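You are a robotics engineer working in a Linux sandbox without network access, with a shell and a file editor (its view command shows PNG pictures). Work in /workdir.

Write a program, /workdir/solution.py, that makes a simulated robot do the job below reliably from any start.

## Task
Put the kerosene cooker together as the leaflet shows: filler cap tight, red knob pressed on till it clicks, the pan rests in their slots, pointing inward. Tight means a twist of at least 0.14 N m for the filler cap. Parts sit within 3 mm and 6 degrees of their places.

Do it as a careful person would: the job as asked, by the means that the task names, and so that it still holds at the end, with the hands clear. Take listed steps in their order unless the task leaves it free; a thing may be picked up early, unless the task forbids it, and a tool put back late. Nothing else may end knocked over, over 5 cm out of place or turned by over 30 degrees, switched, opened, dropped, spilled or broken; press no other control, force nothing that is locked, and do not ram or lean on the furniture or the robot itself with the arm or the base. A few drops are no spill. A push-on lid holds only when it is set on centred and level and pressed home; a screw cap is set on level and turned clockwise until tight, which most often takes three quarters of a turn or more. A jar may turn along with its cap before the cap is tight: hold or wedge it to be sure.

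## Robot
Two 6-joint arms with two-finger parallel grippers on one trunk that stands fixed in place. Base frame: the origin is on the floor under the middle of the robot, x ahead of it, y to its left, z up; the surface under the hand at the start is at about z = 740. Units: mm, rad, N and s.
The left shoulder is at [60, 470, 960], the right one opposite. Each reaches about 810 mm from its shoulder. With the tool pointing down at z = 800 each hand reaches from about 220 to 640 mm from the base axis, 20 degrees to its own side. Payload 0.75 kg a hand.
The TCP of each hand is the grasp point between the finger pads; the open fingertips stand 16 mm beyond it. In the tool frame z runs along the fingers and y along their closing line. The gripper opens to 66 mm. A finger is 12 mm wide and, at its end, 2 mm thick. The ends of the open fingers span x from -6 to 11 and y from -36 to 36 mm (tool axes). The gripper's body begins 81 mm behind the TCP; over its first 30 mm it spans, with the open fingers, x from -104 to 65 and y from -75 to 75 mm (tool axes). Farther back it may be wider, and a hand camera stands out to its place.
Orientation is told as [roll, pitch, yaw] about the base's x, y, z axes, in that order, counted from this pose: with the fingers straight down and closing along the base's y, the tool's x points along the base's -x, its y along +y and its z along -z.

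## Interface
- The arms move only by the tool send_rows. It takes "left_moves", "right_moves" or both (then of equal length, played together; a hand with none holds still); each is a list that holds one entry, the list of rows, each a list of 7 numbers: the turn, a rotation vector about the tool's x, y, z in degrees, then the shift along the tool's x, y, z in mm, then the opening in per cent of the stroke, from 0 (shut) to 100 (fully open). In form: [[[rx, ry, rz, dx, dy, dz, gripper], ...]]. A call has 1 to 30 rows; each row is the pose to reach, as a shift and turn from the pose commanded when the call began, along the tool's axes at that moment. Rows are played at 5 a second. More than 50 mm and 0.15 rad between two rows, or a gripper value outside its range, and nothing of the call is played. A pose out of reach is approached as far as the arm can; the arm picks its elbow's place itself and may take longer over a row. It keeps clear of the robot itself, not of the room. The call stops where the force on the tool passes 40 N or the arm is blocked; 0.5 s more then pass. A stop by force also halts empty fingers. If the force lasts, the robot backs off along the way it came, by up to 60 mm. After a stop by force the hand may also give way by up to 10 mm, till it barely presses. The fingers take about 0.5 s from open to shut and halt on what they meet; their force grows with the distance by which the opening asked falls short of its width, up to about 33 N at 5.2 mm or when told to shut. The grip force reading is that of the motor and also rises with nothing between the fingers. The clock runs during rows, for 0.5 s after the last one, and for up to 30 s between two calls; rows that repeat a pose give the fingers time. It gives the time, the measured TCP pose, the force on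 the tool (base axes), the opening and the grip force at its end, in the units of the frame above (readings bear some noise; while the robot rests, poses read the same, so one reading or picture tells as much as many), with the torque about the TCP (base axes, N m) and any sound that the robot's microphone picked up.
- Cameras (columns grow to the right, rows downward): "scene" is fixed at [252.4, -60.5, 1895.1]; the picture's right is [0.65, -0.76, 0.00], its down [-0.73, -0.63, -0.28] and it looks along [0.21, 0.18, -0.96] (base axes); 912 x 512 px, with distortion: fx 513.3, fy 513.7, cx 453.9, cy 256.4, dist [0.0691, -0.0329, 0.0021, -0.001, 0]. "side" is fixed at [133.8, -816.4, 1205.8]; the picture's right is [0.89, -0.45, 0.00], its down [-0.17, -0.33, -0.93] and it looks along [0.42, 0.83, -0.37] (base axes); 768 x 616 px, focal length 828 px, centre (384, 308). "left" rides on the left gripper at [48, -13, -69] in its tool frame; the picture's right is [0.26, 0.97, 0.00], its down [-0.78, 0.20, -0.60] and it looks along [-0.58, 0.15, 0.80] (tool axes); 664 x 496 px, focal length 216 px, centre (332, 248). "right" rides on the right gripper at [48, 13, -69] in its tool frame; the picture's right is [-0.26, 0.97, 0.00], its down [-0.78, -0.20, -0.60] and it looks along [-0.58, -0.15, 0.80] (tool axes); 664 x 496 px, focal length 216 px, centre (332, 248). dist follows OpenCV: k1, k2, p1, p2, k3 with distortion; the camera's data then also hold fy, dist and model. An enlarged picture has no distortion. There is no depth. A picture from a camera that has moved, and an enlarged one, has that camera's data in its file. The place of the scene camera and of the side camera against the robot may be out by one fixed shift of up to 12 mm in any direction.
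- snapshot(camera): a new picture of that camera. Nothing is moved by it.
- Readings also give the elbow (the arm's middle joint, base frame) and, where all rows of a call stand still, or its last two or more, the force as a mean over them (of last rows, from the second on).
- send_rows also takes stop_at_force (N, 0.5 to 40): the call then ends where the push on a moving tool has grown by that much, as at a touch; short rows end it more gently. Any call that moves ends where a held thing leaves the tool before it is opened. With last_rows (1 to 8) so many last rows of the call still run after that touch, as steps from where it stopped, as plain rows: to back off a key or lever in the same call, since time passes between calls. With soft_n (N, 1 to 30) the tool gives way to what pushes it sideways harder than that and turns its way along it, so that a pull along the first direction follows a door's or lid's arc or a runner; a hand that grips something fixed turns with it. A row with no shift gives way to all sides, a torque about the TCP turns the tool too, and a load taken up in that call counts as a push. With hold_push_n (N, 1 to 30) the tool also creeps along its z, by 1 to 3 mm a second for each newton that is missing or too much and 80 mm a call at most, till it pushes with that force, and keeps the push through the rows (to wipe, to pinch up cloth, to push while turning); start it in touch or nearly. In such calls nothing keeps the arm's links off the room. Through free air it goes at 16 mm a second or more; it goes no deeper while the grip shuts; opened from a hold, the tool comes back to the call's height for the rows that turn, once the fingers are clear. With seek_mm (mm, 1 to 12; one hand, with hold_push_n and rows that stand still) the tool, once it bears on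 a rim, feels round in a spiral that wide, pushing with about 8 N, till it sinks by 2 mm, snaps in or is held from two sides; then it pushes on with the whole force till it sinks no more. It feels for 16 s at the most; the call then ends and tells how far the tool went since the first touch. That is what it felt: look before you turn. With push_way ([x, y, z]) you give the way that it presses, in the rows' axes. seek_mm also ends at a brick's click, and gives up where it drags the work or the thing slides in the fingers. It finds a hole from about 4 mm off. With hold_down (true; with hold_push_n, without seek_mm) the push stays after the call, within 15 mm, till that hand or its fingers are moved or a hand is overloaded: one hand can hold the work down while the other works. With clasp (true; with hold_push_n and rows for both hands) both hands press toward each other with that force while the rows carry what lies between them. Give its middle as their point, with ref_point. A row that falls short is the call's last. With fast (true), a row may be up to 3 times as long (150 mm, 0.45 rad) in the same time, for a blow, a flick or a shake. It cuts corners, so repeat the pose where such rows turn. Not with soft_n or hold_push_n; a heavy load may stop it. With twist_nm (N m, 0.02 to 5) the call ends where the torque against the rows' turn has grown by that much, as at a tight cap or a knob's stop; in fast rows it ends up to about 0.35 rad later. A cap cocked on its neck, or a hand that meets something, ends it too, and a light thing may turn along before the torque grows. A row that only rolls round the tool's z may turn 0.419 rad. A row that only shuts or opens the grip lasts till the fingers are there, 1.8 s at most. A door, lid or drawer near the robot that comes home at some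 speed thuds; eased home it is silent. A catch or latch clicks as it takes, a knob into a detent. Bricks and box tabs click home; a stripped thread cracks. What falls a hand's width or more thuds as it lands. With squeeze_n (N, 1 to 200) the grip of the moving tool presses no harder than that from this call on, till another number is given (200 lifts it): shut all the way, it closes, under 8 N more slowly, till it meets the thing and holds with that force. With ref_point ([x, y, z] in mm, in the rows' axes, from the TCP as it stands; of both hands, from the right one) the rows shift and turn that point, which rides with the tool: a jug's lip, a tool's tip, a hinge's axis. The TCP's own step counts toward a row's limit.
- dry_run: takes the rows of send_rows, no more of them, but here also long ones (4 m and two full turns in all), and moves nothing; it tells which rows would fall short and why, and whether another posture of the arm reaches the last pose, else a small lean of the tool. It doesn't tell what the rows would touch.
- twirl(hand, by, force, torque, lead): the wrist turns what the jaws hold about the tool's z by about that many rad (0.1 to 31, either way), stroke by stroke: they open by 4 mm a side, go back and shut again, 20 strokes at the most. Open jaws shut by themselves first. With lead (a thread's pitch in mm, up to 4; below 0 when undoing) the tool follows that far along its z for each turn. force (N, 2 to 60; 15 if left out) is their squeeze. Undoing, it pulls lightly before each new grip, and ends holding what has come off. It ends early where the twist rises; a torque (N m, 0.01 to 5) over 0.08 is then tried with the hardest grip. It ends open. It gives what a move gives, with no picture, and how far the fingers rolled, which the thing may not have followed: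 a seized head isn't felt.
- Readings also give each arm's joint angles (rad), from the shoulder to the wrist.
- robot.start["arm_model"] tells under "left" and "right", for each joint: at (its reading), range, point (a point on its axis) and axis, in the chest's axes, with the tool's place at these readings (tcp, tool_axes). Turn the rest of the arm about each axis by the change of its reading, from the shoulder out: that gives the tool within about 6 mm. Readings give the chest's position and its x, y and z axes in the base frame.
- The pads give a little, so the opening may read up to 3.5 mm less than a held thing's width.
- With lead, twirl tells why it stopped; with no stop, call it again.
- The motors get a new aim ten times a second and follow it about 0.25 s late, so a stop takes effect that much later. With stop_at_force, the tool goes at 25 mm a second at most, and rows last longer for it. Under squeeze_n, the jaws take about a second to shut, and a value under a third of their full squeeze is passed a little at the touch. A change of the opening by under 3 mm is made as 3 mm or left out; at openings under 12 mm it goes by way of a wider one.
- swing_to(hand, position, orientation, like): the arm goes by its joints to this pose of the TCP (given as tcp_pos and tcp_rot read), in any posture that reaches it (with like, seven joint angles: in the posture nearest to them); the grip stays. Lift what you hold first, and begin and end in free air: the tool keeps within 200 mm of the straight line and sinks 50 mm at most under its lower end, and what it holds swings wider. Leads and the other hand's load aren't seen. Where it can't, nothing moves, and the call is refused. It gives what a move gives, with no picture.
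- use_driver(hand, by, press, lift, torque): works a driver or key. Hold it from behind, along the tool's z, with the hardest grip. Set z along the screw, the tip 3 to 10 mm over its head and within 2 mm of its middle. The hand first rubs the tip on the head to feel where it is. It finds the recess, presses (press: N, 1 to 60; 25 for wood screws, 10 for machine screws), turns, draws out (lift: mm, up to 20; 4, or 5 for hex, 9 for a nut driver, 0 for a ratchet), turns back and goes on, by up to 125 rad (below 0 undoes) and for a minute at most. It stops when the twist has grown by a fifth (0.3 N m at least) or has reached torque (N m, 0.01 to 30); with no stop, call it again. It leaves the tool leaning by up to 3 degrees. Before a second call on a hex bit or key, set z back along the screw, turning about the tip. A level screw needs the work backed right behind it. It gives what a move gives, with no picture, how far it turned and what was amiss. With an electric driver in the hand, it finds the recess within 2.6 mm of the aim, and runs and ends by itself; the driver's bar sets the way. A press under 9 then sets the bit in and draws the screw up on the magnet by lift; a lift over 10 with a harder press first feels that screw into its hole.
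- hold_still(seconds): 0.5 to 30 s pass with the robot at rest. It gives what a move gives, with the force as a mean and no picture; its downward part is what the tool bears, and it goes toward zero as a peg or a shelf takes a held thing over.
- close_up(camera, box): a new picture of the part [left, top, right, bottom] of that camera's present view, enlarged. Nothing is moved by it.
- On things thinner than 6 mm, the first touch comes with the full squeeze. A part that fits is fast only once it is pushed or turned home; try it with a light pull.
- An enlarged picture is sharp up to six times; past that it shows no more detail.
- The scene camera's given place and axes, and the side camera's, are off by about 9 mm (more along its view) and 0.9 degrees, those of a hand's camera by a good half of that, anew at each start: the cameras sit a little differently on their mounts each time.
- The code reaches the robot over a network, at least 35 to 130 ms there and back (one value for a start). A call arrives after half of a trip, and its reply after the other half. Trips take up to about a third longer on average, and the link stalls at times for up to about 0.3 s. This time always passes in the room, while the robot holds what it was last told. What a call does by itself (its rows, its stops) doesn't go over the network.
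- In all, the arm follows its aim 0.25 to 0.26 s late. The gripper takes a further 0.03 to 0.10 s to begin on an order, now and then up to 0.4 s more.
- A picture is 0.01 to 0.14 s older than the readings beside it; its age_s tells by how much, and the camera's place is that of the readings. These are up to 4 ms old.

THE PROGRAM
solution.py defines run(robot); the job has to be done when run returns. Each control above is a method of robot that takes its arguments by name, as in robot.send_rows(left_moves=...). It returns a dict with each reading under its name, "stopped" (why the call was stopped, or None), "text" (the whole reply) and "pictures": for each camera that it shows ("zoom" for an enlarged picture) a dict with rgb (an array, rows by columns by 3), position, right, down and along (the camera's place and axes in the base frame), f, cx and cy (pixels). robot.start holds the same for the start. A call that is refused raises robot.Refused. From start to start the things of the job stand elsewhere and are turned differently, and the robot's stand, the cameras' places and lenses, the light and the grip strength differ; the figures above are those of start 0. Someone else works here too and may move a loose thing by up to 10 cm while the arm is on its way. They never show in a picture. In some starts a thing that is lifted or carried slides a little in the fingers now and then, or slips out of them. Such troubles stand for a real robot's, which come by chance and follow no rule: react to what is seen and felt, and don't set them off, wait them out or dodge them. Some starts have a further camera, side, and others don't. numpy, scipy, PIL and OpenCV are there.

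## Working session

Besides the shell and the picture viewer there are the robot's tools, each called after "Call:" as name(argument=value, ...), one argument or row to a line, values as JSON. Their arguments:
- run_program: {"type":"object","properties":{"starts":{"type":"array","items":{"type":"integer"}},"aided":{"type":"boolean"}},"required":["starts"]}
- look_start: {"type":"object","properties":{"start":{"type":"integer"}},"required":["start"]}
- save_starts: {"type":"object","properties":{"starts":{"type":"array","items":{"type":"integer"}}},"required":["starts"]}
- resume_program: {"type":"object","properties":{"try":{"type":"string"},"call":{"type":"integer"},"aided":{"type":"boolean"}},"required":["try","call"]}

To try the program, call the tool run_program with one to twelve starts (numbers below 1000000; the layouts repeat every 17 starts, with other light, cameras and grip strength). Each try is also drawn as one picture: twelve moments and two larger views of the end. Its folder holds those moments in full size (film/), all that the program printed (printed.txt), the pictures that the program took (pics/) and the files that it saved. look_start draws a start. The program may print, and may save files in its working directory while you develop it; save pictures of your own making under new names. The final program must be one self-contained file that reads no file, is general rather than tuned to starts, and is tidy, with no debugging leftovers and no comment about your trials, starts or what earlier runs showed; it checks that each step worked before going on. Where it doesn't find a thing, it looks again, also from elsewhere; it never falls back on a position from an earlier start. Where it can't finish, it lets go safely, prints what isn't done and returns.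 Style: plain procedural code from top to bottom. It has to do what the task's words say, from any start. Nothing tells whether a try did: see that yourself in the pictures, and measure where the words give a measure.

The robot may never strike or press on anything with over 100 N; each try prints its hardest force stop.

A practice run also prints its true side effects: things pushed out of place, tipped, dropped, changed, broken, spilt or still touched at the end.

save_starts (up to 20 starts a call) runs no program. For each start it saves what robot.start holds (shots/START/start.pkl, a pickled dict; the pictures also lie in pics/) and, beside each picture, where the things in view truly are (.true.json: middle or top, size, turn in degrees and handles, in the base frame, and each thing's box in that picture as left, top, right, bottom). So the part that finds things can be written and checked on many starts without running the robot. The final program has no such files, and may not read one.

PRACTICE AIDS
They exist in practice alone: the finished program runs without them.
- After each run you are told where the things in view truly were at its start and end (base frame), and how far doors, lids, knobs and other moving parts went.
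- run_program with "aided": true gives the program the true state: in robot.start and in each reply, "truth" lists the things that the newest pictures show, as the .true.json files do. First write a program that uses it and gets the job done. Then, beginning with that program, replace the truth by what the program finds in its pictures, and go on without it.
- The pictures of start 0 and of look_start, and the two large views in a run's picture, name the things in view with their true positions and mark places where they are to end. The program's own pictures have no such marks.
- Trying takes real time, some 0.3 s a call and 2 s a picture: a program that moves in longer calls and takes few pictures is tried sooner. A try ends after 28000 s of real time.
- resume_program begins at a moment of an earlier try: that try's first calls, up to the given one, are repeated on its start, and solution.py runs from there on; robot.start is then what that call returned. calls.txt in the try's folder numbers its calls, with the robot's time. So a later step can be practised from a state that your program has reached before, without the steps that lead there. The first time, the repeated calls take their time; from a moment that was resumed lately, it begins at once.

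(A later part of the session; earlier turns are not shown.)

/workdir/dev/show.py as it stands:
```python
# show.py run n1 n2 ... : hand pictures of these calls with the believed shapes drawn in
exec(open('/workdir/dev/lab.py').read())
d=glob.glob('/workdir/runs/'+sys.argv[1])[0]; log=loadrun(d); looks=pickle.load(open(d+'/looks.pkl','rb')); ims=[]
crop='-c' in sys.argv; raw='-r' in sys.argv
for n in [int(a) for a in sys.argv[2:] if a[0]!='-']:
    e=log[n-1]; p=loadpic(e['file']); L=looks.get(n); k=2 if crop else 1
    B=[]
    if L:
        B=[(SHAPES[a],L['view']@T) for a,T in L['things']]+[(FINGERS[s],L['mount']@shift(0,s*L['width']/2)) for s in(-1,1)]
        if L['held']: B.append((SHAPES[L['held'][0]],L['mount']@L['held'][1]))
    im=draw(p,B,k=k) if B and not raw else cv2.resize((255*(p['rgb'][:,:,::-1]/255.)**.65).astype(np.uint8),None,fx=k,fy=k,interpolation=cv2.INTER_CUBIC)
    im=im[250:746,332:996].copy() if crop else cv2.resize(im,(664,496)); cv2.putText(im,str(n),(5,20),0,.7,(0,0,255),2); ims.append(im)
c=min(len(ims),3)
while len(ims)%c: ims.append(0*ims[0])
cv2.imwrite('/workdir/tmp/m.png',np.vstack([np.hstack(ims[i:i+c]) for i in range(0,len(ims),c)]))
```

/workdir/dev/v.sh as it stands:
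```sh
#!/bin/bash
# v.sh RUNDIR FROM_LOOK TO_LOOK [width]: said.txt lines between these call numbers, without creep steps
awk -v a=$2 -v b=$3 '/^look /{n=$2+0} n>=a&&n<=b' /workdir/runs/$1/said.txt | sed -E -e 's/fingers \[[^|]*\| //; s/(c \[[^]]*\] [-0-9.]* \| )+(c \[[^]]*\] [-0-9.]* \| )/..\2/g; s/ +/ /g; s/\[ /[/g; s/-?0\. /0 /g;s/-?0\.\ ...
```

```bash
cd /workdir; dev/v.sh 046_start140 360 660 220 | head -200
```

```text
look 366 | grip 0.69 0.71 [-0.1 1.1 0 0 0 -0.1] | spreader 7 0.80 576 [0 0.2 0 0.3 0.1 0.3] | tank 3 0.65 3710 [0 -0.2 0 -0.2 -0.2 -0.3] | 
above 0.9 [] | 
look 370 | spreader 7 0.79 949 [0 0.2 0.1 -0.1 0.2 0.2] | tank 3 0.69 3851 [0 -0.2 -0.1 0.2 -0.1 -0.2] | measure 0.81 470 [0.4 0.9 0 -0.8 -0.1 -0.7] | 
SEATED narrow sleeve 1 [0.4 0.9 0 -0.8 -0.1 -0.7] | 
CHECKPOINT 370 | 
drag total -0.6 0 | 
==== mount spreader right 2.3 tilt 8 | 
look 374 | tank 10 0.61 379 [0 0.1 0.1 1. -2.2 -1. ] | spreader 1 0.92 382 [0 -0.2 0 -1.1 -0.1 1.7] | 
look 376 | tank 10 0.64 488 [-0.1 0.1 0 0.3 0.2 -1.5] | spreader 1 0.78 416 [0 -0.1 0 -0.4 -0.2 2.2] | miss [-0.9 -1.9 -0.8] 0.5 | 
look 379 | tank 10 0.60 564 [0 0.3 0 0.5 0.2 -2.5] | spreader 1 0.76 390 [0.1 0 0 -0.5 -0.4 2.3] | miss [-0.3 -0.6 0.2] 0.4 | width 12.0 | 
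look 382 | grip 0.77 0.81 [0.4 0.7 -0.1 -0.8 -0.3 0.8] | tank 10 0.67 253 [-0.1 0 0 -0.2 0.3 -2. ] | 
look 384 | grip 0.77 0.83 [-0.3 1.4 0.1 -0.3 -0.1 0.1] | tank 10 0.55 118 [0 0.1 0 0.7 -0.1 0.5] | slid 0.3 | 
look 386 | grip 0.75 0.70 [0 0.2 0 -0.1 0 -0.1] | tank 10 0.12 89 [0.3 -0.3 0.3 -1.6 -0.5 1.3] | slid 0.2 | 
look 388 | grip 0.77 0.78 [0 -0.1 0 0.3 0 0.1] | wide sleeve 6 0.66 413 [0.1 0.1 0.3 1.1 -0.7 -1.2] | tank 4 0.73 3039 [0.1 -0.3 -0.4 -1.3 0.6 1.1] | 
look 391 | grip 0.66 0.81 [0 -1.5 0 0.8 0 -0.8] | wide sleeve 6 0.65 219 [0 0 -0.4 -0.4 0.1 0.1] | tank 4 0.67 3519 [0 0 0.4 0.6 -0.2 -0.2] | miss [0.4 0.4 0.3] 1.4 | ..c [0.2 0.4 -0.6] 0.3 | 
look 403 | grip 0.83 0.83 [0 0.1 0 -0.1 0 0 ] | wide sleeve 6 0.81 159 [0 -0.1 0 -1. -0.2 0 ] | tank 4 0.68 3431 [0 0 -0.1 0.5 0.3 -0.2] | 
above 0.3 [] | 
look 407 | wide sleeve 6 0.76 514 [0 0.2 0 0.2 0.2 0.4] | tank 4 0.70 3649 [0 -0.1 0.1 0.5 -0.3 0 ] | measure 0.81 410 [-0.4 -0.5 0 -0.3 -0.4 -0.8] | 
SEATED spreader 1 [-0.4 -0.5 0 -0.3 -0.4 -0.8] | 
CHECKPOINT 407 | 
drag total -0.6 0 | 
==== mount wide sleeve right 1.9 tilt 16 | 
look 410 | tank 10 0.99 63 [0.1 0 0.1 -0.2 -0.5 0.4] | wide sleeve 1 0.59 900 [-0.1 0.3 0 -1. 0.5 0.9] | 
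look 415 | tank 10 0.98 44 [0 0 0 0 0 0] | wide sleeve 1 0.66 955 [-0.2 0.7 0.1 -0.3 0.3 -0.1] | miss [0.5 -1.9 0.6] 0.7 | 
look 419 | tank 10 0.00 0 [0 0 0 0 0 0] | wide sleeve 1 0.63 1025 [0.1 -0.2 0 0.8 0 -0.7] | miss [-1.9 -1.2 -0.2] 0.3 | 
look 421 | tank 10 0.00 0 [0 0 0 0 0 0] | wide sleeve 1 0.60 995 [0.1 -0.1 0 -0.1 -0.2 0.1] | miss [-0.5 0.1 0 ] 0.6 | width 56.2 | 
look 424 | grip 0.66 0.66 [0.1 -0.2 0 1. -0.2 -0.2] | tank 10 0.98 34 [0 0 0 0.1 -0.1 0.1] | 
look 426 | grip 0.67 0.67 [0 0 0 0 0 0] | tank 10 0.74 128 [0 -0.1 0.2 -0.6 -0.1 0.1] | slid -0.3 | 
look 428 | grip 0.63 0.63 [-0.1 0 0 0 0 0 ] | free 0.77 0.77 [0 0 0 0 0 0] | tank 10 0.60 475 [0 0 0 -0.5 0.4 0.2] | slid -0.3 | 
look 430 | grip 0.69 0.69 [0 0.1 0 0.2 0 -0.1] | drum 5 0.76 698 [-0.1 0.1 -0.2 -0.8 -1.6 -0.5] | tank 5 0.72 2310 [0.1 -0.2 -0.5 0.3 1.9 0.6] | 
look 434 | grip 0.70 0.70 [0 -0.1 0 0 0 0 ] | drum 5 0.79 623 [0 0.1 0 -0.5 0.2 -0.2] | tank 5 0.70 2505 [0.2 -0.1 0.1 0.2 0.1 0.1] | miss [-1.6 1. 0.5] 0.3 | 
look 437 | grip 0.60 0.60 [0 0 0 0 0 0.1] | free 0.71 0.71 [0.1 0 0 -0.1 0 0.1] | drum 5 0.71 811 [-0.1 0 -0.2 -0.3 0.4 0.5] | tank 5 0.64 3970 [0.2 -0.2 0.4 0.3 -0.8 -0.8] | miss [1. 0.8 1.7] 0.5 | ..c [-1.2 -1. -1. ] 7
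look 455 | grip 0.72 0.71 [0 0.9 0 -0.1 0 0.1] | drum 5 0.76 767 [0 0.2 0 -0.3 0.2 0.5] | tank 5 0.56 4128 [0 -0.1 -0.2 0.2 -0.2 -0.4] | 
above 1.0 [] | 
look 459 | drum 5 0.76 966 [0 0.1 0.1 0.9 0.4 0.1] | tank 5 0.58 3974 [0 -0.2 -0.1 -0.6 -0.1 -0.1] | measure 0.75 573 [0.2 0.6 0 0.9 -0.5 -0.9] | 
SEATED wide sleeve 1 [0.2 0.6 0 0.9 -0.5 -0.9] | 
CHECKPOINT 459 | 
drag total -0.6 0 | 
==== mount drum right 2.7 tilt 0 | 
look 462 | tank 10 0.00 0 [0 0 0 0 0 0] | drum 1 0.80 996 [0.5 0 0 -1.1 -1. 1.2] | 
look 464 | tank 10 0.00 0 [0 0 0 0 0 0] | drum 1 0.74 1108 [0.1 0.1 0 -0.3 -0.1 -0.7] | miss [-0.4 -2.3 0.9] 0.4 | 
look 468 | tank 10 0.00 0 [0 0 0 0 0 0] | drum 1 0.74 847 [0 0.2 0 0.1 -0.4 0.1] | miss [0.7 -0.9 2.2] 0.2 | width 2.6 | 
look 471 | grip 0.67 0.67 [-0.1 -0.1 -0.1 0.1 -0.2 -0.4] | tank 10 0.00 0 [0 0 0 0 0 0] | 
look 473 | grip 0.73 0.72 [0.1 0.1 0 0 -0.1 0 ] | tank 10 0.00 0 [0 0 0 0 0 0] | slid -2.3 | 
look 475 | grip 0.73 0.73 [0.1 0 0 0 0 0 ] | tank 10 0.00 0 [0 0 0 0 0 0] | slid -2.3 | 
look 477 | grip 0.67 0.67 [0.1 0.1 0 0 0 -0.1] | ring 4 0.00 0 [0 0 0 0 0 0] | tank 6 0.75 2323 [-0.3 0.1 -0.1 0.7 -0.7 0.5] | 
look 480 | grip 0.68 0.67 [0 0 0 0 0 0] | ring 4 0.00 0 [0 0 0 0 0 0] | tank 6 0.72 2446 [-0.1 -0.1 -0.3 0.1 -0.1 -0.2] | miss [-0.3 1.9 -1.1] 0.5 | 
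look 484 | grip 0.59 0.57 [0 0.2 0 0 -0.1 0 ] | free 0.72 0.68 [0 0.2 0 0 0 0 ] | ring 4 0.00 0 [0 0 0 0 0 0] | tank 6 0.67 2280 [0 0.2 0.6 -0.5 0.7 -0.4] | miss [0.7 1.1 2.7] 0.5 | 
look 487 | grip 0.60 0.60 [0 -0.1 0 0 -0.1 -0.1] | free 0.74 0.74 [0 -0.1 0 0 0 -0.1] | ring 4 0.00 0 [0 0 0 0 0 0] | tank 6 0.67 2361 [0.1 0.1 0 0.1 0.2 0.4] | miss [0.6 1.5 0.2] 0.2 | ..c [-0.6 -0.2 -1.1] 6.7 | 
look 509 | grip 0.59 0.62 [0.2 0.2 -0.2 0.1 -0.1 0.1] | free 0.76 0.76 [0.3 0.2 -0.1 0.1 0.1 0.1] | ring 4 0.00 0 [0 0 0 0 0 0] | tank 6 0.67 2329 [0.1 0.1 -0.2 -0.4 0.2 -0.2] | 
above 0.6 [] | 
look 513 | ring 4 0.00 0 [0 0 0 0 0 0] | tank 6 0.65 2627 [-0.1 0.1 -0.1 -0.1 -0.4 0 ] | measure 0.53 723 [0.5 -0.1 0 0 -0.4 -1.1] | 
SEATED drum 1 [0.5 -0.1 0 0 -0.4 -1.1] | 
look 516 | ring 4 0.79 830 [0 0 0 -0.4 0.1 0.1] | tank 6 0.68 3158 [0 0 0.1 -0.2 0.6 0.4] | measure 0.30 285 [-0.2 -0.1 0 -0.3 0.7 0.5] | measure 0.45 294 [-0.6 -3.1 0 -1.7 0.7 5.4] | 
SEATED spreader 1.5 [-0.6 -3.1 0 -1.7 0.7 5.4] | 
look 519 | ring 4 0.65 469 [0.2 -0.1 -0.3 -0.1 0.5 1.1] | tank 6 0.66 3000 [-0.1 0.1 0 -0.1 -0.3 -1.1] | measure 0.43 294 [-1.4 -0.5 0 -0.7 0.2 1.6] | 
SEATED spreader 1.5 [-1.4 -0.5 0 -0.7 0.2 1.6] | 
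look 522 | ring 4 0.80 1075 [0.1 0 -0.1 -0.7 -0.1 0.3] | tank 6 0.61 3080 [-0.1 0.1 0.2 -0.3 0.3 -0.3] | measure 0.28 291 [0 -0.4 0 0.1 0.8 1.8] | measure 0.36 296 [1.2 -2. 0 -2. -0.5 5.6] | 
look 525 | ring 4 0.77 808 [0 0 0 -0.2 0.1 0.2] | tank 6 0.67 2564 [-0.1 -0.1 -0.1 0.1 -0.7 0.1] | measure 0.75 252 [0 0 0 -0.4 0 -2.3] | 
SEATED wide sleeve 1.5 [0 0 0 -0.4 0 -2.3] | 
look 528 | ring 4 0.81 824 [0 0.1 0 0.1 -0.1 0.2] | tank 6 0.64 2292 [0 -0.1 0 0 0.2 -0.1] | measure 0.79 463 [0.6 0.1 0 -0.2 0 -0.5] | 
SEATED drum 1.5 [0.6 0.1 0 -0.2 0 -0.5] | 
CHECKPOINT 528 | 
==== move drum drum right [480 -378.] 4.0 lean 0 tilt 24 | 
look 531 | tank 10 0.66 3372 [-0.1 0.1 -0.1 -0.4 0.4 0 ] | drum 1 0.62 598 [0 0 0 0.1 0.1 0.4] | 
look 533 | tank 10 0.65 2903 [0.1 0.1 0.1 0.6 0 -0.7] | drum 1 0.55 686 [0 -0.1 0 -0.4 -0.1 0.6] | miss [0.9 -1.2 -0.2] 0.5 | 
look 537 | tank 10 0.53 2360 [0 0 0 0.4 0.6 -0.1] | drum 1 0.59 657 [0 -0.1 0 -0.2 0.3 0.8] | miss [0.3 -0.5 2.1] 0.3 | width 2.6 | 
look 540 | grip 0.41 0.40 [-2.2 2.6 1.8 -2.1 -1. -1. ] | free 0.85 0.46 [-2.9 4.5 2. -1.9 -0.5 -2.6] | tank 10 0.61 2493 [0 0 0 0.1 -0.3 -0.4] | 
look 544 | grip 0.88 0.89 [-0.1 0 -0.2 0.2 -0.1 -0.1] | tank 10 0.00 0 [0 0 0 0 0 0] | 
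look 546 | grip 0.81 0.82 [0 0.1 0 0 0 -0.1] | tank 10 0.00 0 [0 0 0 0 0 0] | miss [-2.4 -0.8 -0.1] 0.2 | ..c [-0.3 -0.2 -1.6] 9.4 | 
look 559 | tank 10 0.00 0 [0 0 0 0 0 0] | drum 1 0.92 924 [-0.2 -0.7 0 0.5 0 0.9] | 
==== move wide sleeve wide sleeve right [480 -522.] 1.8 lean 0 tilt 8 | 
look 562 | tank 10 0.69 4571 [0 0.1 0.1 -0.5 0.5 -0.7] | wide sleeve 1 0.87 503 [0 0 0 -0.8 -0.3 0.9] | 
look 564 | tank 10 0.65 4979 [0 0.1 0 0.3 -0.2 -0.9] | wide sleeve 1 0.73 457 [0 0.1 0 -0.1 0 0.8] | miss [-0.1 0.5 -0.2] 0.4 | 
look 566 | tank 10 0.59 5253 [0 -0.1 0 -0.1 -0.4 -0.5] | wide sleeve 1 0.68 462 [0 0.1 0 0.2 0.1 0.2] | miss [0.1 -0.7 0.1] 0.3 | width 56.2 | 
look 569 | grip 0.63 0.63 [0 0.2 0 0.1 -0.1 0 ] | free 0.76 0.76 [0 0.2 0 0.1 -0.2 -0.1] | tank 10 0.63 4456 [0.1 -0.1 0 0 0.1 -0.4] | 
look 572 | grip 0.71 0.70 [-0.2 0.3 0 0.3 0 -0.1] | tank 10 0.76 152 [-0.1 -0.2 0.1 -0.8 0.2 -0.4] | 
look 575 | grip 0.58 0.58 [0 0.1 0 0 0 -0.1] | free 0.69 0.74 [-0.1 0.2 0 0 0 0 ] | tank 10 0.65 75 [0 0 0 -0.6 0.5 -0.2] | miss [0.9 -1.2 1.5] 0.4 | ..c [-2. -0.5 -1.1] 11.1 | 
look 592 | tank 10 0.81 147 [0 0 0 0.5 -0.5 0.4] | wide sleeve 1 0.55 952 [0.1 0 -0.1 -0.8 1.3 1. ] | 
drag total -0.6 0 | 
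==== mount spreader right 2.8 tilt 8 | 
look 595 | tank 10 0.72 3383 [0.1 -0.1 -0.2 1. 0.8 0 ] | spreader 1 0.66 363 [0 0 0 -1. -0.7 0.5] | 
look 598 | tank 10 0.71 3897 [0 0.1 0.2 -0.1 -0.5 -0.3] | spreader 1 0.45 418 [0 0 0 0.4 0.5 0.1] | miss [-0.3 1. 1.6] 0.5 | 
look 601 | tank 10 0.63 4000 [0.1 0 0 -0.1 -0.4 -0.6] | spreader 1 0.41 391 [0 0 0 0.5 0.1 0.3] | miss [-0.7 -0.9 -1.6] 0.4 | width 12.2 | 
look 604 | grip 0.73 0.84 [-0.1 3.6 0 -1.5 0 6.1] | tank 10 0.65 3587 [0 0 0 -0.1 0.3 -0.2] | 
look 606 | grip 0.84 0.85 [0 0.1 0 -0.1 0 0.1] | tank 10 0.66 3463 [0 0 0 0 -0.1 0.1] | slid 7.2 | 
TROUBLE 606 the spreader slides in the fingers | 
CHECKPOINT 606 | 
==== move spreader spreader right [320 -186.] 2.9 lean 0 tilt 12 | 
look 609 | grip 0.75 0.81 [0.1 0 0 -0.4 -0.1 0.6] | tank 10 0.57 1157 [0 0.1 -0.2 -0.6 0.1 0.4] | 
look 611 | grip 0.81 0.78 [0 -0.2 0 -0.2 0 0.1] | tank 10 0.53 856 [0 0.1 0 0.3 0.2 0.1] | miss [-0.5 -2.7 -0.8] 0.7 | ..c [-0.6 0.3 -0.5] 6.2 | 
look 634 | tank 10 0.48 1484 [-0.1 0 0.1 0.1 -0.1 -0.2] | spreader 1 0.78 404 [0 -0.1 0 -0.2 -0.1 2.1] | 
tank 0.70 | 
look 647 | spreader 7 0.82 963 [0.1 0.1 -0.1 0 0 -0.6] | tank 3 0.73 3053 [-0.1 0 0.2 0.4 -0.4 -0.3] | measure 0.95 259 [0.1 1. 0 0.2 -0.2 -1.1] | 
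SEATED narrow sleeve 1.5 [0.1 1. 0 0.2 -0.2 -1.1] | 
CHECKPOINT 647 | 
drag total -0.6 0 | 
look 650 | tank 10 0.62 1538 [0 0.1 0 -0.4 -0.6 0.6] | 
look 653 | tank 10 0.60 2483 [-0.1 -0.1 -0.1 -0.4 -0.1 0.1] | 
INSPECT spreader spreader 0.95 [0 0 0 0.2 0.5 -1.8] lean 0 [('spreader', 0, 306)] | 
==== mount spreader right 2.5 tilt 8 | 
look 656 | tank 10 0.59 1926 [0.1 0.1 0.1 0.1 0.1 -0.1] | spreader 1 0.92 390 [0 0 0 0.1 -0.2 1.8] | 
look 658 | tank 10 0.56 1334 [0.1 -0.1 0.1 -0.6 0 -1.2] | spreader 1 0.82 421 [0 0 0 0.7 0 1.5] | miss [1.2 -0.2 -2.4] 0.4 | 
look 660 | tank 10 0.43 1511 [0.1 -0.1 0 -0.4 0.1 -1.5] | spreader 1 0.76 384 [0 0 0 0.6 -0.1 1.3] | miss [1. -0.4 -1. ] 0.5 | width 12.0 | 
```

```bash
cd /workdir; cat src/i_mount.py
```

```text
# ---------------------------------------------------------------- mounting
# For some kinds: the height above the seat to which the hand takes the part, and how much higher it may be let go.

LAST_WAY = {"cap": (4.5, 3.6), "knob": (3, 3.6), "ring": (0, 7), "rest": (0, 5.2)}
ASIDE = ((0, 0), (1.8, 0), (-1.6, 0), (0, 1.5), (0, -1.5))


def insert(job, arm, bearer, seat):
    """Carry the held part to its seat and let it down; where it is held up on a rim, try again a little aside."""
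    thing = arm["holds"]
    entries, (stop, drop) = ENTRIES[thing["kind"]], LAST_WAY.get(thing["kind"], (-1, 3.6))
    travel(job, arm, goal_of(arm, bearer, seat, entries[0] + 40), watchful=True)
    look(job, arm, bearer)
    for height in entries[:-1]:
        align(job, arm, bearer, seat, height + 10, 2)
    for back, side in ASIDE:
        aim = shift(*(inv(bearer["pose"]) @ tool_pose(arm))[:2, :2] @ (back + 0.9 * (thing["kind"] == "knob"), side)) @ seat
        align(job, arm, bearer, aim, entries[-1] + 9, 1.6)
        creep(job, arm, goal_of(arm, bearer, aim, stop), working_point(arm), 1.2)
        look(job, arm, bearer)
        above = -miss_of(arm, goal_of(arm, bearer, aim, stop), working_point(arm))[0][2]
        say("\nabove %.1f" % above, tr(job["robot"], thing["kind"].split()[0]) * int(above > 3.6))  # DEBUG
        if above < drop:
            return
    raise Trouble(f"the {thing['name']} does not go down")


def screw_down(job, arm, cap, offset):
    """Turn the cap clockwise, in strokes that keep the hand clear of the posts, till the twist rises twice running."""
    middle, stops = arm["aim"], 0
    back, forth = np.clip((-0.6, 0.6), *[0.98 * bound[5] - arm["joints"][5] for bound in BOUNDS])
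    for stroke in range(32):
        stopped = send(job, arm, between(arm["aim"], middle @ spin(forth), 5), twist_nm=0.2)
        stops = stops + 1 if "torque" in str(stopped) else 0
        say("stroke", stroke, stops, arm["width"])  # DEBUG
        if not holds_firmly(arm, cap):
            raise Trouble("the cap left the fingers")
        if stops == 2:
            return True
        set_opening(job, arm, HOLDS["cap"][2])
        send(job, arm, between(arm["aim"], middle @ spin(back), 5, 0.14))
        put(job, cap, shift(z=-np.clip(cap["seat"][2, 3] - SEATS["cap"][2, 3], 0, (forth - back) / np.pi)) @ cap["pose"])
        if stroke % 2:
            align(job, arm, job["things"]["tank"], offset @ spin(back), 1, 2)
            drive(job, arm, [arm["joints"]])
            middle = arm["aim"] @ spin(-back)
        set_opening(job, arm, 0)
    return False


def press_home(job, arm, knob):
    """Press on the knob with the shut fingertips, harder and harder, till it clicks."""
    tip, sag = (2.5, 0, 16), arm["sag"]
    pose = shift(*moved(knob["pose"], (0, 0, 22))) @ frame(tool_pose(arm)[:3, :3]) @ inv(shift(*tip))
    set_opening(job, arm, 0)
    settle(job, arm, shift(z=12) @ pose, 1.5, tip)
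    creep(job, arm, shift(z=3) @ pose, tip, 1.5)
    for force in range(8, 31, 2):
        if "snap" in job["heard"] or norm(miss_of(arm, pose, tip)[0] * (1, 1, 0.8)) > 6.5:
            break
        press(job, arm, pose, tip, force)
        say("press", arm["push"], miss_of(arm, pose, tip)[0])  # DEBUG
    arm["sag"] = sag
    glide(job, arm, lifted(arm, tool_pose(arm), 20), 8)
    set_opening(job, arm, 66)
    return "snap" in job["heard"]


def check_seat(job, arm, thing, leeway):
    """Look at a part that was put on; gives whether it sits as it should, and its step from there, or None if it is not seen."""
    picture = look(job, arm, bearer_of(job, thing), doubtful=with_mounted(job, thing))
    pose = measure(job, arm, picture, thing)
    if pose is None or pose[2, 3] < thing["pose"][2, 3] - 8:
        return False, None
    off = step_of(inv(thing["pose"]) @ pose)
    say("\nSEATED", thing["name"], leeway, off * (57, 57, 57, 1, 1, 1))  # DEBUG
    size = FOOTPRINTS[thing["kind"]]
    limits = leeway * np.array([min(2.3 / size, 0.08), 0.09, 3, 2.3 + size / 70])
    return ((norm(off[:2]), abs(off[2]), norm(off[3:5]), off[5]) < limits).all(), off


def note_seat(job, thing, right, off):
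    """Enter such a finding in the map; tells whether the part sits right."""
    if off is None:
        for lost in with_mounted(job, thing):
            lost["seat"], lost["pose"], lost["done"] = None, None, False
    else:
        put(job, thing, thing["pose"] @ pose_of(off * ((0, 0, 1, 1, 1, 0) if right else 1)))
    return right


def seat_at(job, thing, pose):
    thing["kind"], thing["pose"], thing["seat"] = thing["upright"], pose, inv(job["things"]["tank"]["pose"]) @ pose


def still_sits(job, thing):
    """Go and look at a part on the cooker; a bad finding is dropped if two further views both speak against it."""
    arm, findings = nearest_arm(job, job["things"]["tank"]["pose"][:3, 3]), []
    park_arms(job, but=arm)
    for turn in (0, -0.75, 0.75):
        travel(job, arm, viewpoint(job, arm, thing, turn), 66)
        findings.append(check_seat(job, arm, thing, 1.5))
        if findings[-1][0] == (turn == 0):
            return note_seat(job, thing, *findings[0])
    return note_seat(job, thing, *findings[-1])


def covered(job, name):
    """Whether a later part of the burner, or the ring, is on the cooker."""
    return any(job["things"][later]["seat"] is not None for later in PARTS[PARTS.index(name) + 1:7])


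def review(job):
    """Check that the parts that sit loosely on the cooker have stayed in place, but for those that later ones hide."""
    things = job["things"]
    for name in PARTS[6 if things["ring"]["done"] else 3 if covered(job, "narrow sleeve") else 2:]:
        things[name]["done"] = things[name]["done"] and still_sits(job, things[name])


def mount(job, thing, plan):
    """Pick a part up, put it on, make it fast and check it; a cap that is on its neck already is only tightened."""
    bearer, arm, kind, job["heard"] = bearer_of(job, thing), plan["arm"], thing["kind"], ""
    say("\n==== mount", thing["name"], arm["hand"], "%.1f" % plan["cost"], "tilt %.0f" % np.degrees(np.arccos(min(1, -plan["grip"][2, 2]))))  # DEBUG
    if kind == "cap" and thing["seat"] is not None:
        seat = inv(bearer["pose"]) @ plan["goal"]
        take(job, arm, thing, inv(thing["pose"]) @ plan["goal"] @ plan["grip"])
    else:
        pick_up(job, thing, plan)
        plan = plan_move(job, thing, seats_for(job, thing), ENTRIES[kind][0])
        if not np.isfinite(plan["cost"]):
            raise Trouble(f"the {thing['name']} sits awry in the fingers")
        seat = inv(bearer["pose"]) @ plan["goal"]
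        insert(job, arm, bearer, seat)
        thing["grip"] = arm["holds"] = None
        seat_at(job, thing, shift(z=6 * (kind == "cap")) @ bearer["pose"] @ seat)
    fast = kind != "cap" or screw_down(job, arm, thing, seat @ grip_at("cap", 0, 0, 0))
    release(job, arm, HOLDS[kind][2], kind)
    if kind == "knob":
        fast = press_home(job, arm, thing)
    seat_at(job, thing, bearer["pose"] @ seat)
    thing["done"] = fast
    thing["done"] &= note_seat(job, thing, *check_seat(job, arm, thing, 1))


# ---------------------------------------------------------------- the job

def to_do(job):
    return [job["things"][name] for name in PARTS if not job["things"][name]["done"]]


def make_room(job, thing, seat):
    """Take a part nearer to the arm that serves its seat; if it is hemmed in, take a neighbour away."""
    place = thing["pose"][:3, 3]
    neighbours = [other for other in standing(job, but=[thing, job["things"]["tank"]])
                  if other["seat"] is None and norm(other["pose"][:3, 3] - place) < 130 + FOOTPRINTS[other["kind"]]]
    for other in [thing] + sorted(neighbours, key=lambda other: norm(other["pose"][:3, 3] - place) - FOOTPRINTS[other["kind"]]):
        inspect(job, other)
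        plan = plan_aside(job, other, nearest_arm(job, seat[:3, 3])["shoulder"], 430, [(*place[:2], 110, 0)] * (other is not thing))
        if np.isfinite(plan["cost"]) and norm(plan["goal"][:3, 3] - other["pose"][:3, 3]) > 30:
            return move_part(job, other, plan)
    raise Trouble(f"the {thing['name']} cannot be reached")


def advance(job, thing):
    """Do the next thing that this part needs: uncover its seat, bring the tank within reach, right it, hand it over, or mount it."""
    things, number = job["things"], PARTS.index(thing["name"])
    for later in [things[name] for name in PARTS[:number:-1] if things[name]["seat"] is not None and thing["upright"] != "rest"]:
        later["done"] = False
        move_part(job, later, plan_aside(job, later, nearest_arm(job, later["pose"][:3, 3])["shoulder"], 430))
    if things["ring"]["seat"] is None:
        drag = plan_drag(job, [things[name] for name in PARTS[number:6 if number < 6 else None]], job["caution"])
        if drag:
            return drag_tank(job, drag)
    goals = seats_for(job, thing)
    if thing["kind"] == "ring" and job["caution"] < 3 and not rests_in_reach(job, goals[0]):
        job["caution"] += 1
        return None
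    inspect(job, thing)
    if thing["kind"] in FALLEN:
        plan = plan_hand_over(job, thing, goals, FALLEN[thing["kind"]][0])
    else:
        plan = plan_move(job, thing, goals, ENTRIES[thing["kind"]][0])
        if np.isfinite(plan["cost"]):
            job["caution"] = job["drags"] = 0
            return mount(job, thing, plan)
    if not np.isfinite(plan["cost"]):
        plan = plan_hand_over(job, thing, goals, thing["kind"])
    if np.isfinite(plan["cost"]):
        return move_part(job, thing, plan)
    job["caution"] = min(job["caution"] + 1, 3)
    return make_room(job, thing, goals[0]) if job["caution"] == 3 else None


def free_hands(job):
    """Stand on the table what the hands still hold, and open them."""
    for arm in job["arms"].values():
        thing, arm["sag"] = arm["holds"], np.zeros(6)
        if thing and holds_firmly(arm, thing):
            move_part(job, thing, plan_aside(job, thing, (tool_pose(arm) @ thing["grip"])[:3, 3], 0))
        elif thing:
            thing["pose"] = thing["grip"] = arm["holds"] = None
        if arm["opening"] == 0:
            set_opening(job, arm, arm["width"] + 16)


def take_stock(job, thing):
    """Free the hands and find everything anew.

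    If this part is not seen on the table, it may be hidden on its seat by later ones, or have fallen onto it;
    failing that, follow up even a faint likeness.
    """
    free_hands(job)
    survey(job)
    search_from_above(job)
    if job["things"]["tank"]["pose"] is None:
        raise Trouble("the tank is not to be found")
    review(job)
    if thing["pose"] is None and thing is to_do(job)[0]:
        for seat in seats_for(job, thing)[:3 if thing["upright"] == "rest" else 1]:
            seat_at(job, thing, shift(z=6 * (thing["upright"] == "cap")) @ seat)
            thing["done"] = (covered(job, thing["name"]) or still_sits(job, thing)) and thing["kind"] not in ("cap", "knob")
            if thing["pose"] is not None:
                return
        park_arms(job)
        suspect(thing)
        find_parts(job, enlarged_picture(job, "scene", job["scene"]), thing["may be"], 0.02)
        thing["patience"] -= 3 if thing["pose"] is not None else 8
        if thing["pose"] is None:
            raise Trouble(f"the {thing['name']} is not to be found")


def run(robot):
    """Put the parts on in the leaflet's order; after a setback, take stock and go on while the part's patience lasts."""
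    robot = Logged(robot)  # DEBUG
    job = {"robot": robot, "scene": None, "heard": "", "caution": 0, "drags": 0, "false finds": [],
           "arms": {hand: new_arm(robot.start, hand) for hand in HANDS}, "things": {name: new_thing(name) for name in ("tank",) + PARTS}}
    unsure, setbacks = True, (Trouble, robot.Refused, ValueError)
    if RESUME: job = resumed(robot, *RESUME)  # DEBUG
    while to_do(job) and to_do(job)[0]["patience"] > 0:
        thing = to_do(job)[0]
        thing["patience"] -= 1
        checkpoint(job); robot.save()  # DEBUG
        try:
            if unsure or thing["pose"] is None:
                take_stock(job, thing)
            else:
                advance(job, thing)
            unsure = False
            if thing["done"] and (thing["kind"] == "drum" or not to_do(job)):
                review(job)
        except setbacks as trouble:
            print(f"Setback with the {thing['name']}: {trouble}.")
            say("\nTROUBLE", robot.n, trouble)  # DEBUG
            unsure = True
            suspect(thing)
            if debug_stop(job): return  # DEBUG
    for finish in (free_hands, park_arms):
        try:
            finish(job)
        except setbacks as trouble:
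            print(f"Setback at the end: {trouble}.")
    robot.save()  # DEBUG
    if to_do(job):
        print("Not done:", ", ".join(thing["name"] for thing in to_do(job)))
```

```bash
cd /workdir; python3 dev/show.py 046_start140 516 519 522 -c; cat src/f_look.py
```

```text
# ---------------------------------------------------------------- looking with a hand camera

PADS = (2.3, 0, 11)
WELL_FITTED = 0.85


def finger_bodies(arm):
    return [(FINGERS[side], arm["mount"] @ shift(0, side * arm["width"] / 2)) for side in (-1, 1)]


def held_bodies(arm):
    return [(LOOSE_SHAPES[arm["holds"]["kind"]], arm["mount"] @ arm["holds"]["grip"])] if arm["holds"] else []


def view_of(arm):
    return arm["mount"] @ inv(tool_pose(arm))


def find_fingers(job, arm, picture):
    """Learn from the empty fingers how the camera sits on the hand, if they show better than they did so far."""
    result = fit(picture, finger_bodies(arm), bodies_of(standing(job), view_of(arm)), arm["mount"] @ shift(z=-70), spread(0.5, 5))
    say("fingers", result["share"], result["step"] * (57, 57, 57, 1, 1, 1))  # DEBUG
    if result["share"].min() > arm["fitted"]:
        arm["mount"], arm["fitted"] = result["change"] @ arm["mount"], result["share"].min()


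def squared(grip, planned):
    """The grip, less what the pads do not allow: from the planned one it can only turn about their closing line and shift across it."""
    pads = shift(*PADS)
    return pads @ pose_of(step_of(inv(pads) @ grip @ inv(planned) @ pads) * (0, 1, 0, 1, 0, 1)) @ inv(pads) @ planned


def find_grip(job, arm, picture):
    """Learn how the part sits in the fingers: about as before, or, where that fits clearly better, slid down.

    Where bare metal mirrors its surroundings, its edges count whichever side of them is darker.
    """
    thing, others, pivot = arm["holds"], finger_bodies(arm) + bodies_of(standing(job), view_of(arm)), arm["mount"] @ shift(*PADS)
    down = np.r_[0, 0, 0, 8 * tool_pose(arm)[2, :3]]
    guesses = ((0.05, thing["grip"], spread((1.5, 3, 2), (1.5, 0.7, 1.5)) / (10 if thing["fitted"] else 1)),
               (0, squared(thing["grip"], thing["planned"]), spread((1, 5, 1.5), (1.5, 0.7, 1.5)) + np.outer(down, down)))
    for shading, least in ((1, 0.65), (0, 0.48)):
        tried = []
        for bonus, grip, prior in guesses:
            body = arm["mount"] @ grip
            result = fit(dict(picture, shading=shading), [(LOOSE_SHAPES[thing["kind"]], body)], others, pivot, prior)
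            tried.append((result["score"] + bonus, result["score"], inv(arm["mount"]) @ result["change"] @ body))
        _, score, grip = max(tried, key=lambda item: item[0])
        say(("free", "grip")[shading] + " %.2f %.2f" % (tried[0][1], tried[1][1]), step_of(inv(shift(*PADS)) @ grip @ inv(thing["grip"]) @ shift(*PADS)) * (57, 57, 57, 1, 1, 1))  # DEBUG
        if score > least and holds_firmly(arm, thing):
            thing["grip"], thing["fitted"] = grip, score
            return
    thing["fitted"] = None
    raise Trouble(f"the {thing['name']} is not seen in the fingers")


def locate(job, arm, picture, things, looseness):
    """Fit things to the picture, and share the mismatch between the arm's errors and the first thing's place."""
    basis, view = error_basis(arm, arm["joints"]), view_of(arm)
    carry = carry_of(inv(tool_pose(arm)) @ shift(*things[0]["pose"][:3, 3]))
    doubt = arm["doubt"] + np.diag(np.r_[0.0003 * FIXED_ERRORS ** 2, 0.3 * LOCAL_ERRORS ** 2])
    prior = basis @ doubt @ basis.T + carry @ looseness @ carry.T
    others = finger_bodies(arm) + held_bodies(arm) + bodies_of(standing(job, but=things), view)
    result = fit(picture, bodies_of(things, view), others, arm["mount"], prior)
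    say(things[0]["name"], len(things), "%.2f %d" % (result["score"], result["length"].sum()), result["step"] * (57, 57, 57, 1, 1, 1))  # DEBUG
    if result["score"] < (0.3 if picture["shading"] else 0.5) or result["length"].sum() < 40:
        return False
    pull, link = np.linalg.solve(prior, result["step"]), doubt @ basis.T
    arm["errors"] = arm["errors"] - link @ pull
    doubt = doubt - link @ np.linalg.solve(np.eye(6) + result["gained"] @ prior, result["gained"]) @ link.T
    arm["doubt"] = (doubt + doubt.T) / 2
    step, pose = looseness @ carry.T @ pull, things[0]["pose"]
    put(job, things[0], shift(*pose[:3, 3]) @ pose_of(step) @ frame(pose[:3, :3]))
    return True


def look(job, arm, target=None, doubtful=()):
    """Take a picture and learn from it where the hand is, how it holds its part and where the target stands."""
    picture = picture_of(job["robot"].snapshot(camera=arm["hand"])["pictures"][arm["hand"]])
    say("\nlook", job["robot"].n)  # DEBUG
    kept = kept_errors(arm, arm["joints"])
    arm["errors"], arm["looked from"] = arm["errors"] * kept, arm["joints"]
    arm["doubt"] = arm["doubt"] * np.outer(kept, kept) + np.diag((1 - kept ** 2) * np.r_[FIXED_ERRORS, LOCAL_ERRORS] ** 2)
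    if arm["holds"] and arm["holds"]["fitted"] is not None:
        find_grip(job, arm, picture)
    if not arm["holds"] and arm["fitted"] < WELL_FITTED:
        find_fingers(job, arm, picture)
    group = [thing for thing in with_mounted(job, target) if not among(thing, doubtful)] if target else []
    landmarks = standing(job, but=[*group, *doubtful])
    if landmarks:
        locate(job, arm, picture, landmarks, spread(0, 0))
    remember(job, arm, picture)  # DEBUG
    if target:
        turn, place = target["kind"] in NOT_ROUND and not (target["kind"] == "ring" and arm["holds"]), target["pose"][:3, 3]
        found = any(locate(job, arm, dict(picture, shading=shading), group, spread((0, 0, turn * mm), (mm, mm, 0)))
                    for shading, mm in ((1, 2), (1, 10), (0, 3)))
        if not found or norm(target["pose"][:3, 3] - place) > 15:
            raise Trouble(f"the {target['name']} is not where it was")
    remember(job, arm, picture)  # DEBUG
    return picture


def measure(job, arm, picture, thing):
    """Where a part that stands on the tank truly is, or None if it is not seen there."""
    view = view_of(arm)
    body = view @ thing["pose"]
    others = finger_bodies(arm) + held_bodies(arm) + bodies_of(standing(job, but=[thing]), view)
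    prior = spread((2, 2, 3 * (thing["kind"] in NOT_ROUND)), (1.5, 1.5, 3))
    for looseness, least in ((1, 0.3), (16, 0.4)):
        result = fit(picture, [(SHAPES[thing["kind"]], body)], others, body, looseness * prior)
        say("measure %.2f %d" % (result["score"], result["length"].sum()), result["step"] * (57, 57, 57, 1, 1, 1))  # DEBUG
        if result["score"] > least:
            return inv(view) @ result["change"] @ body
    return None
```

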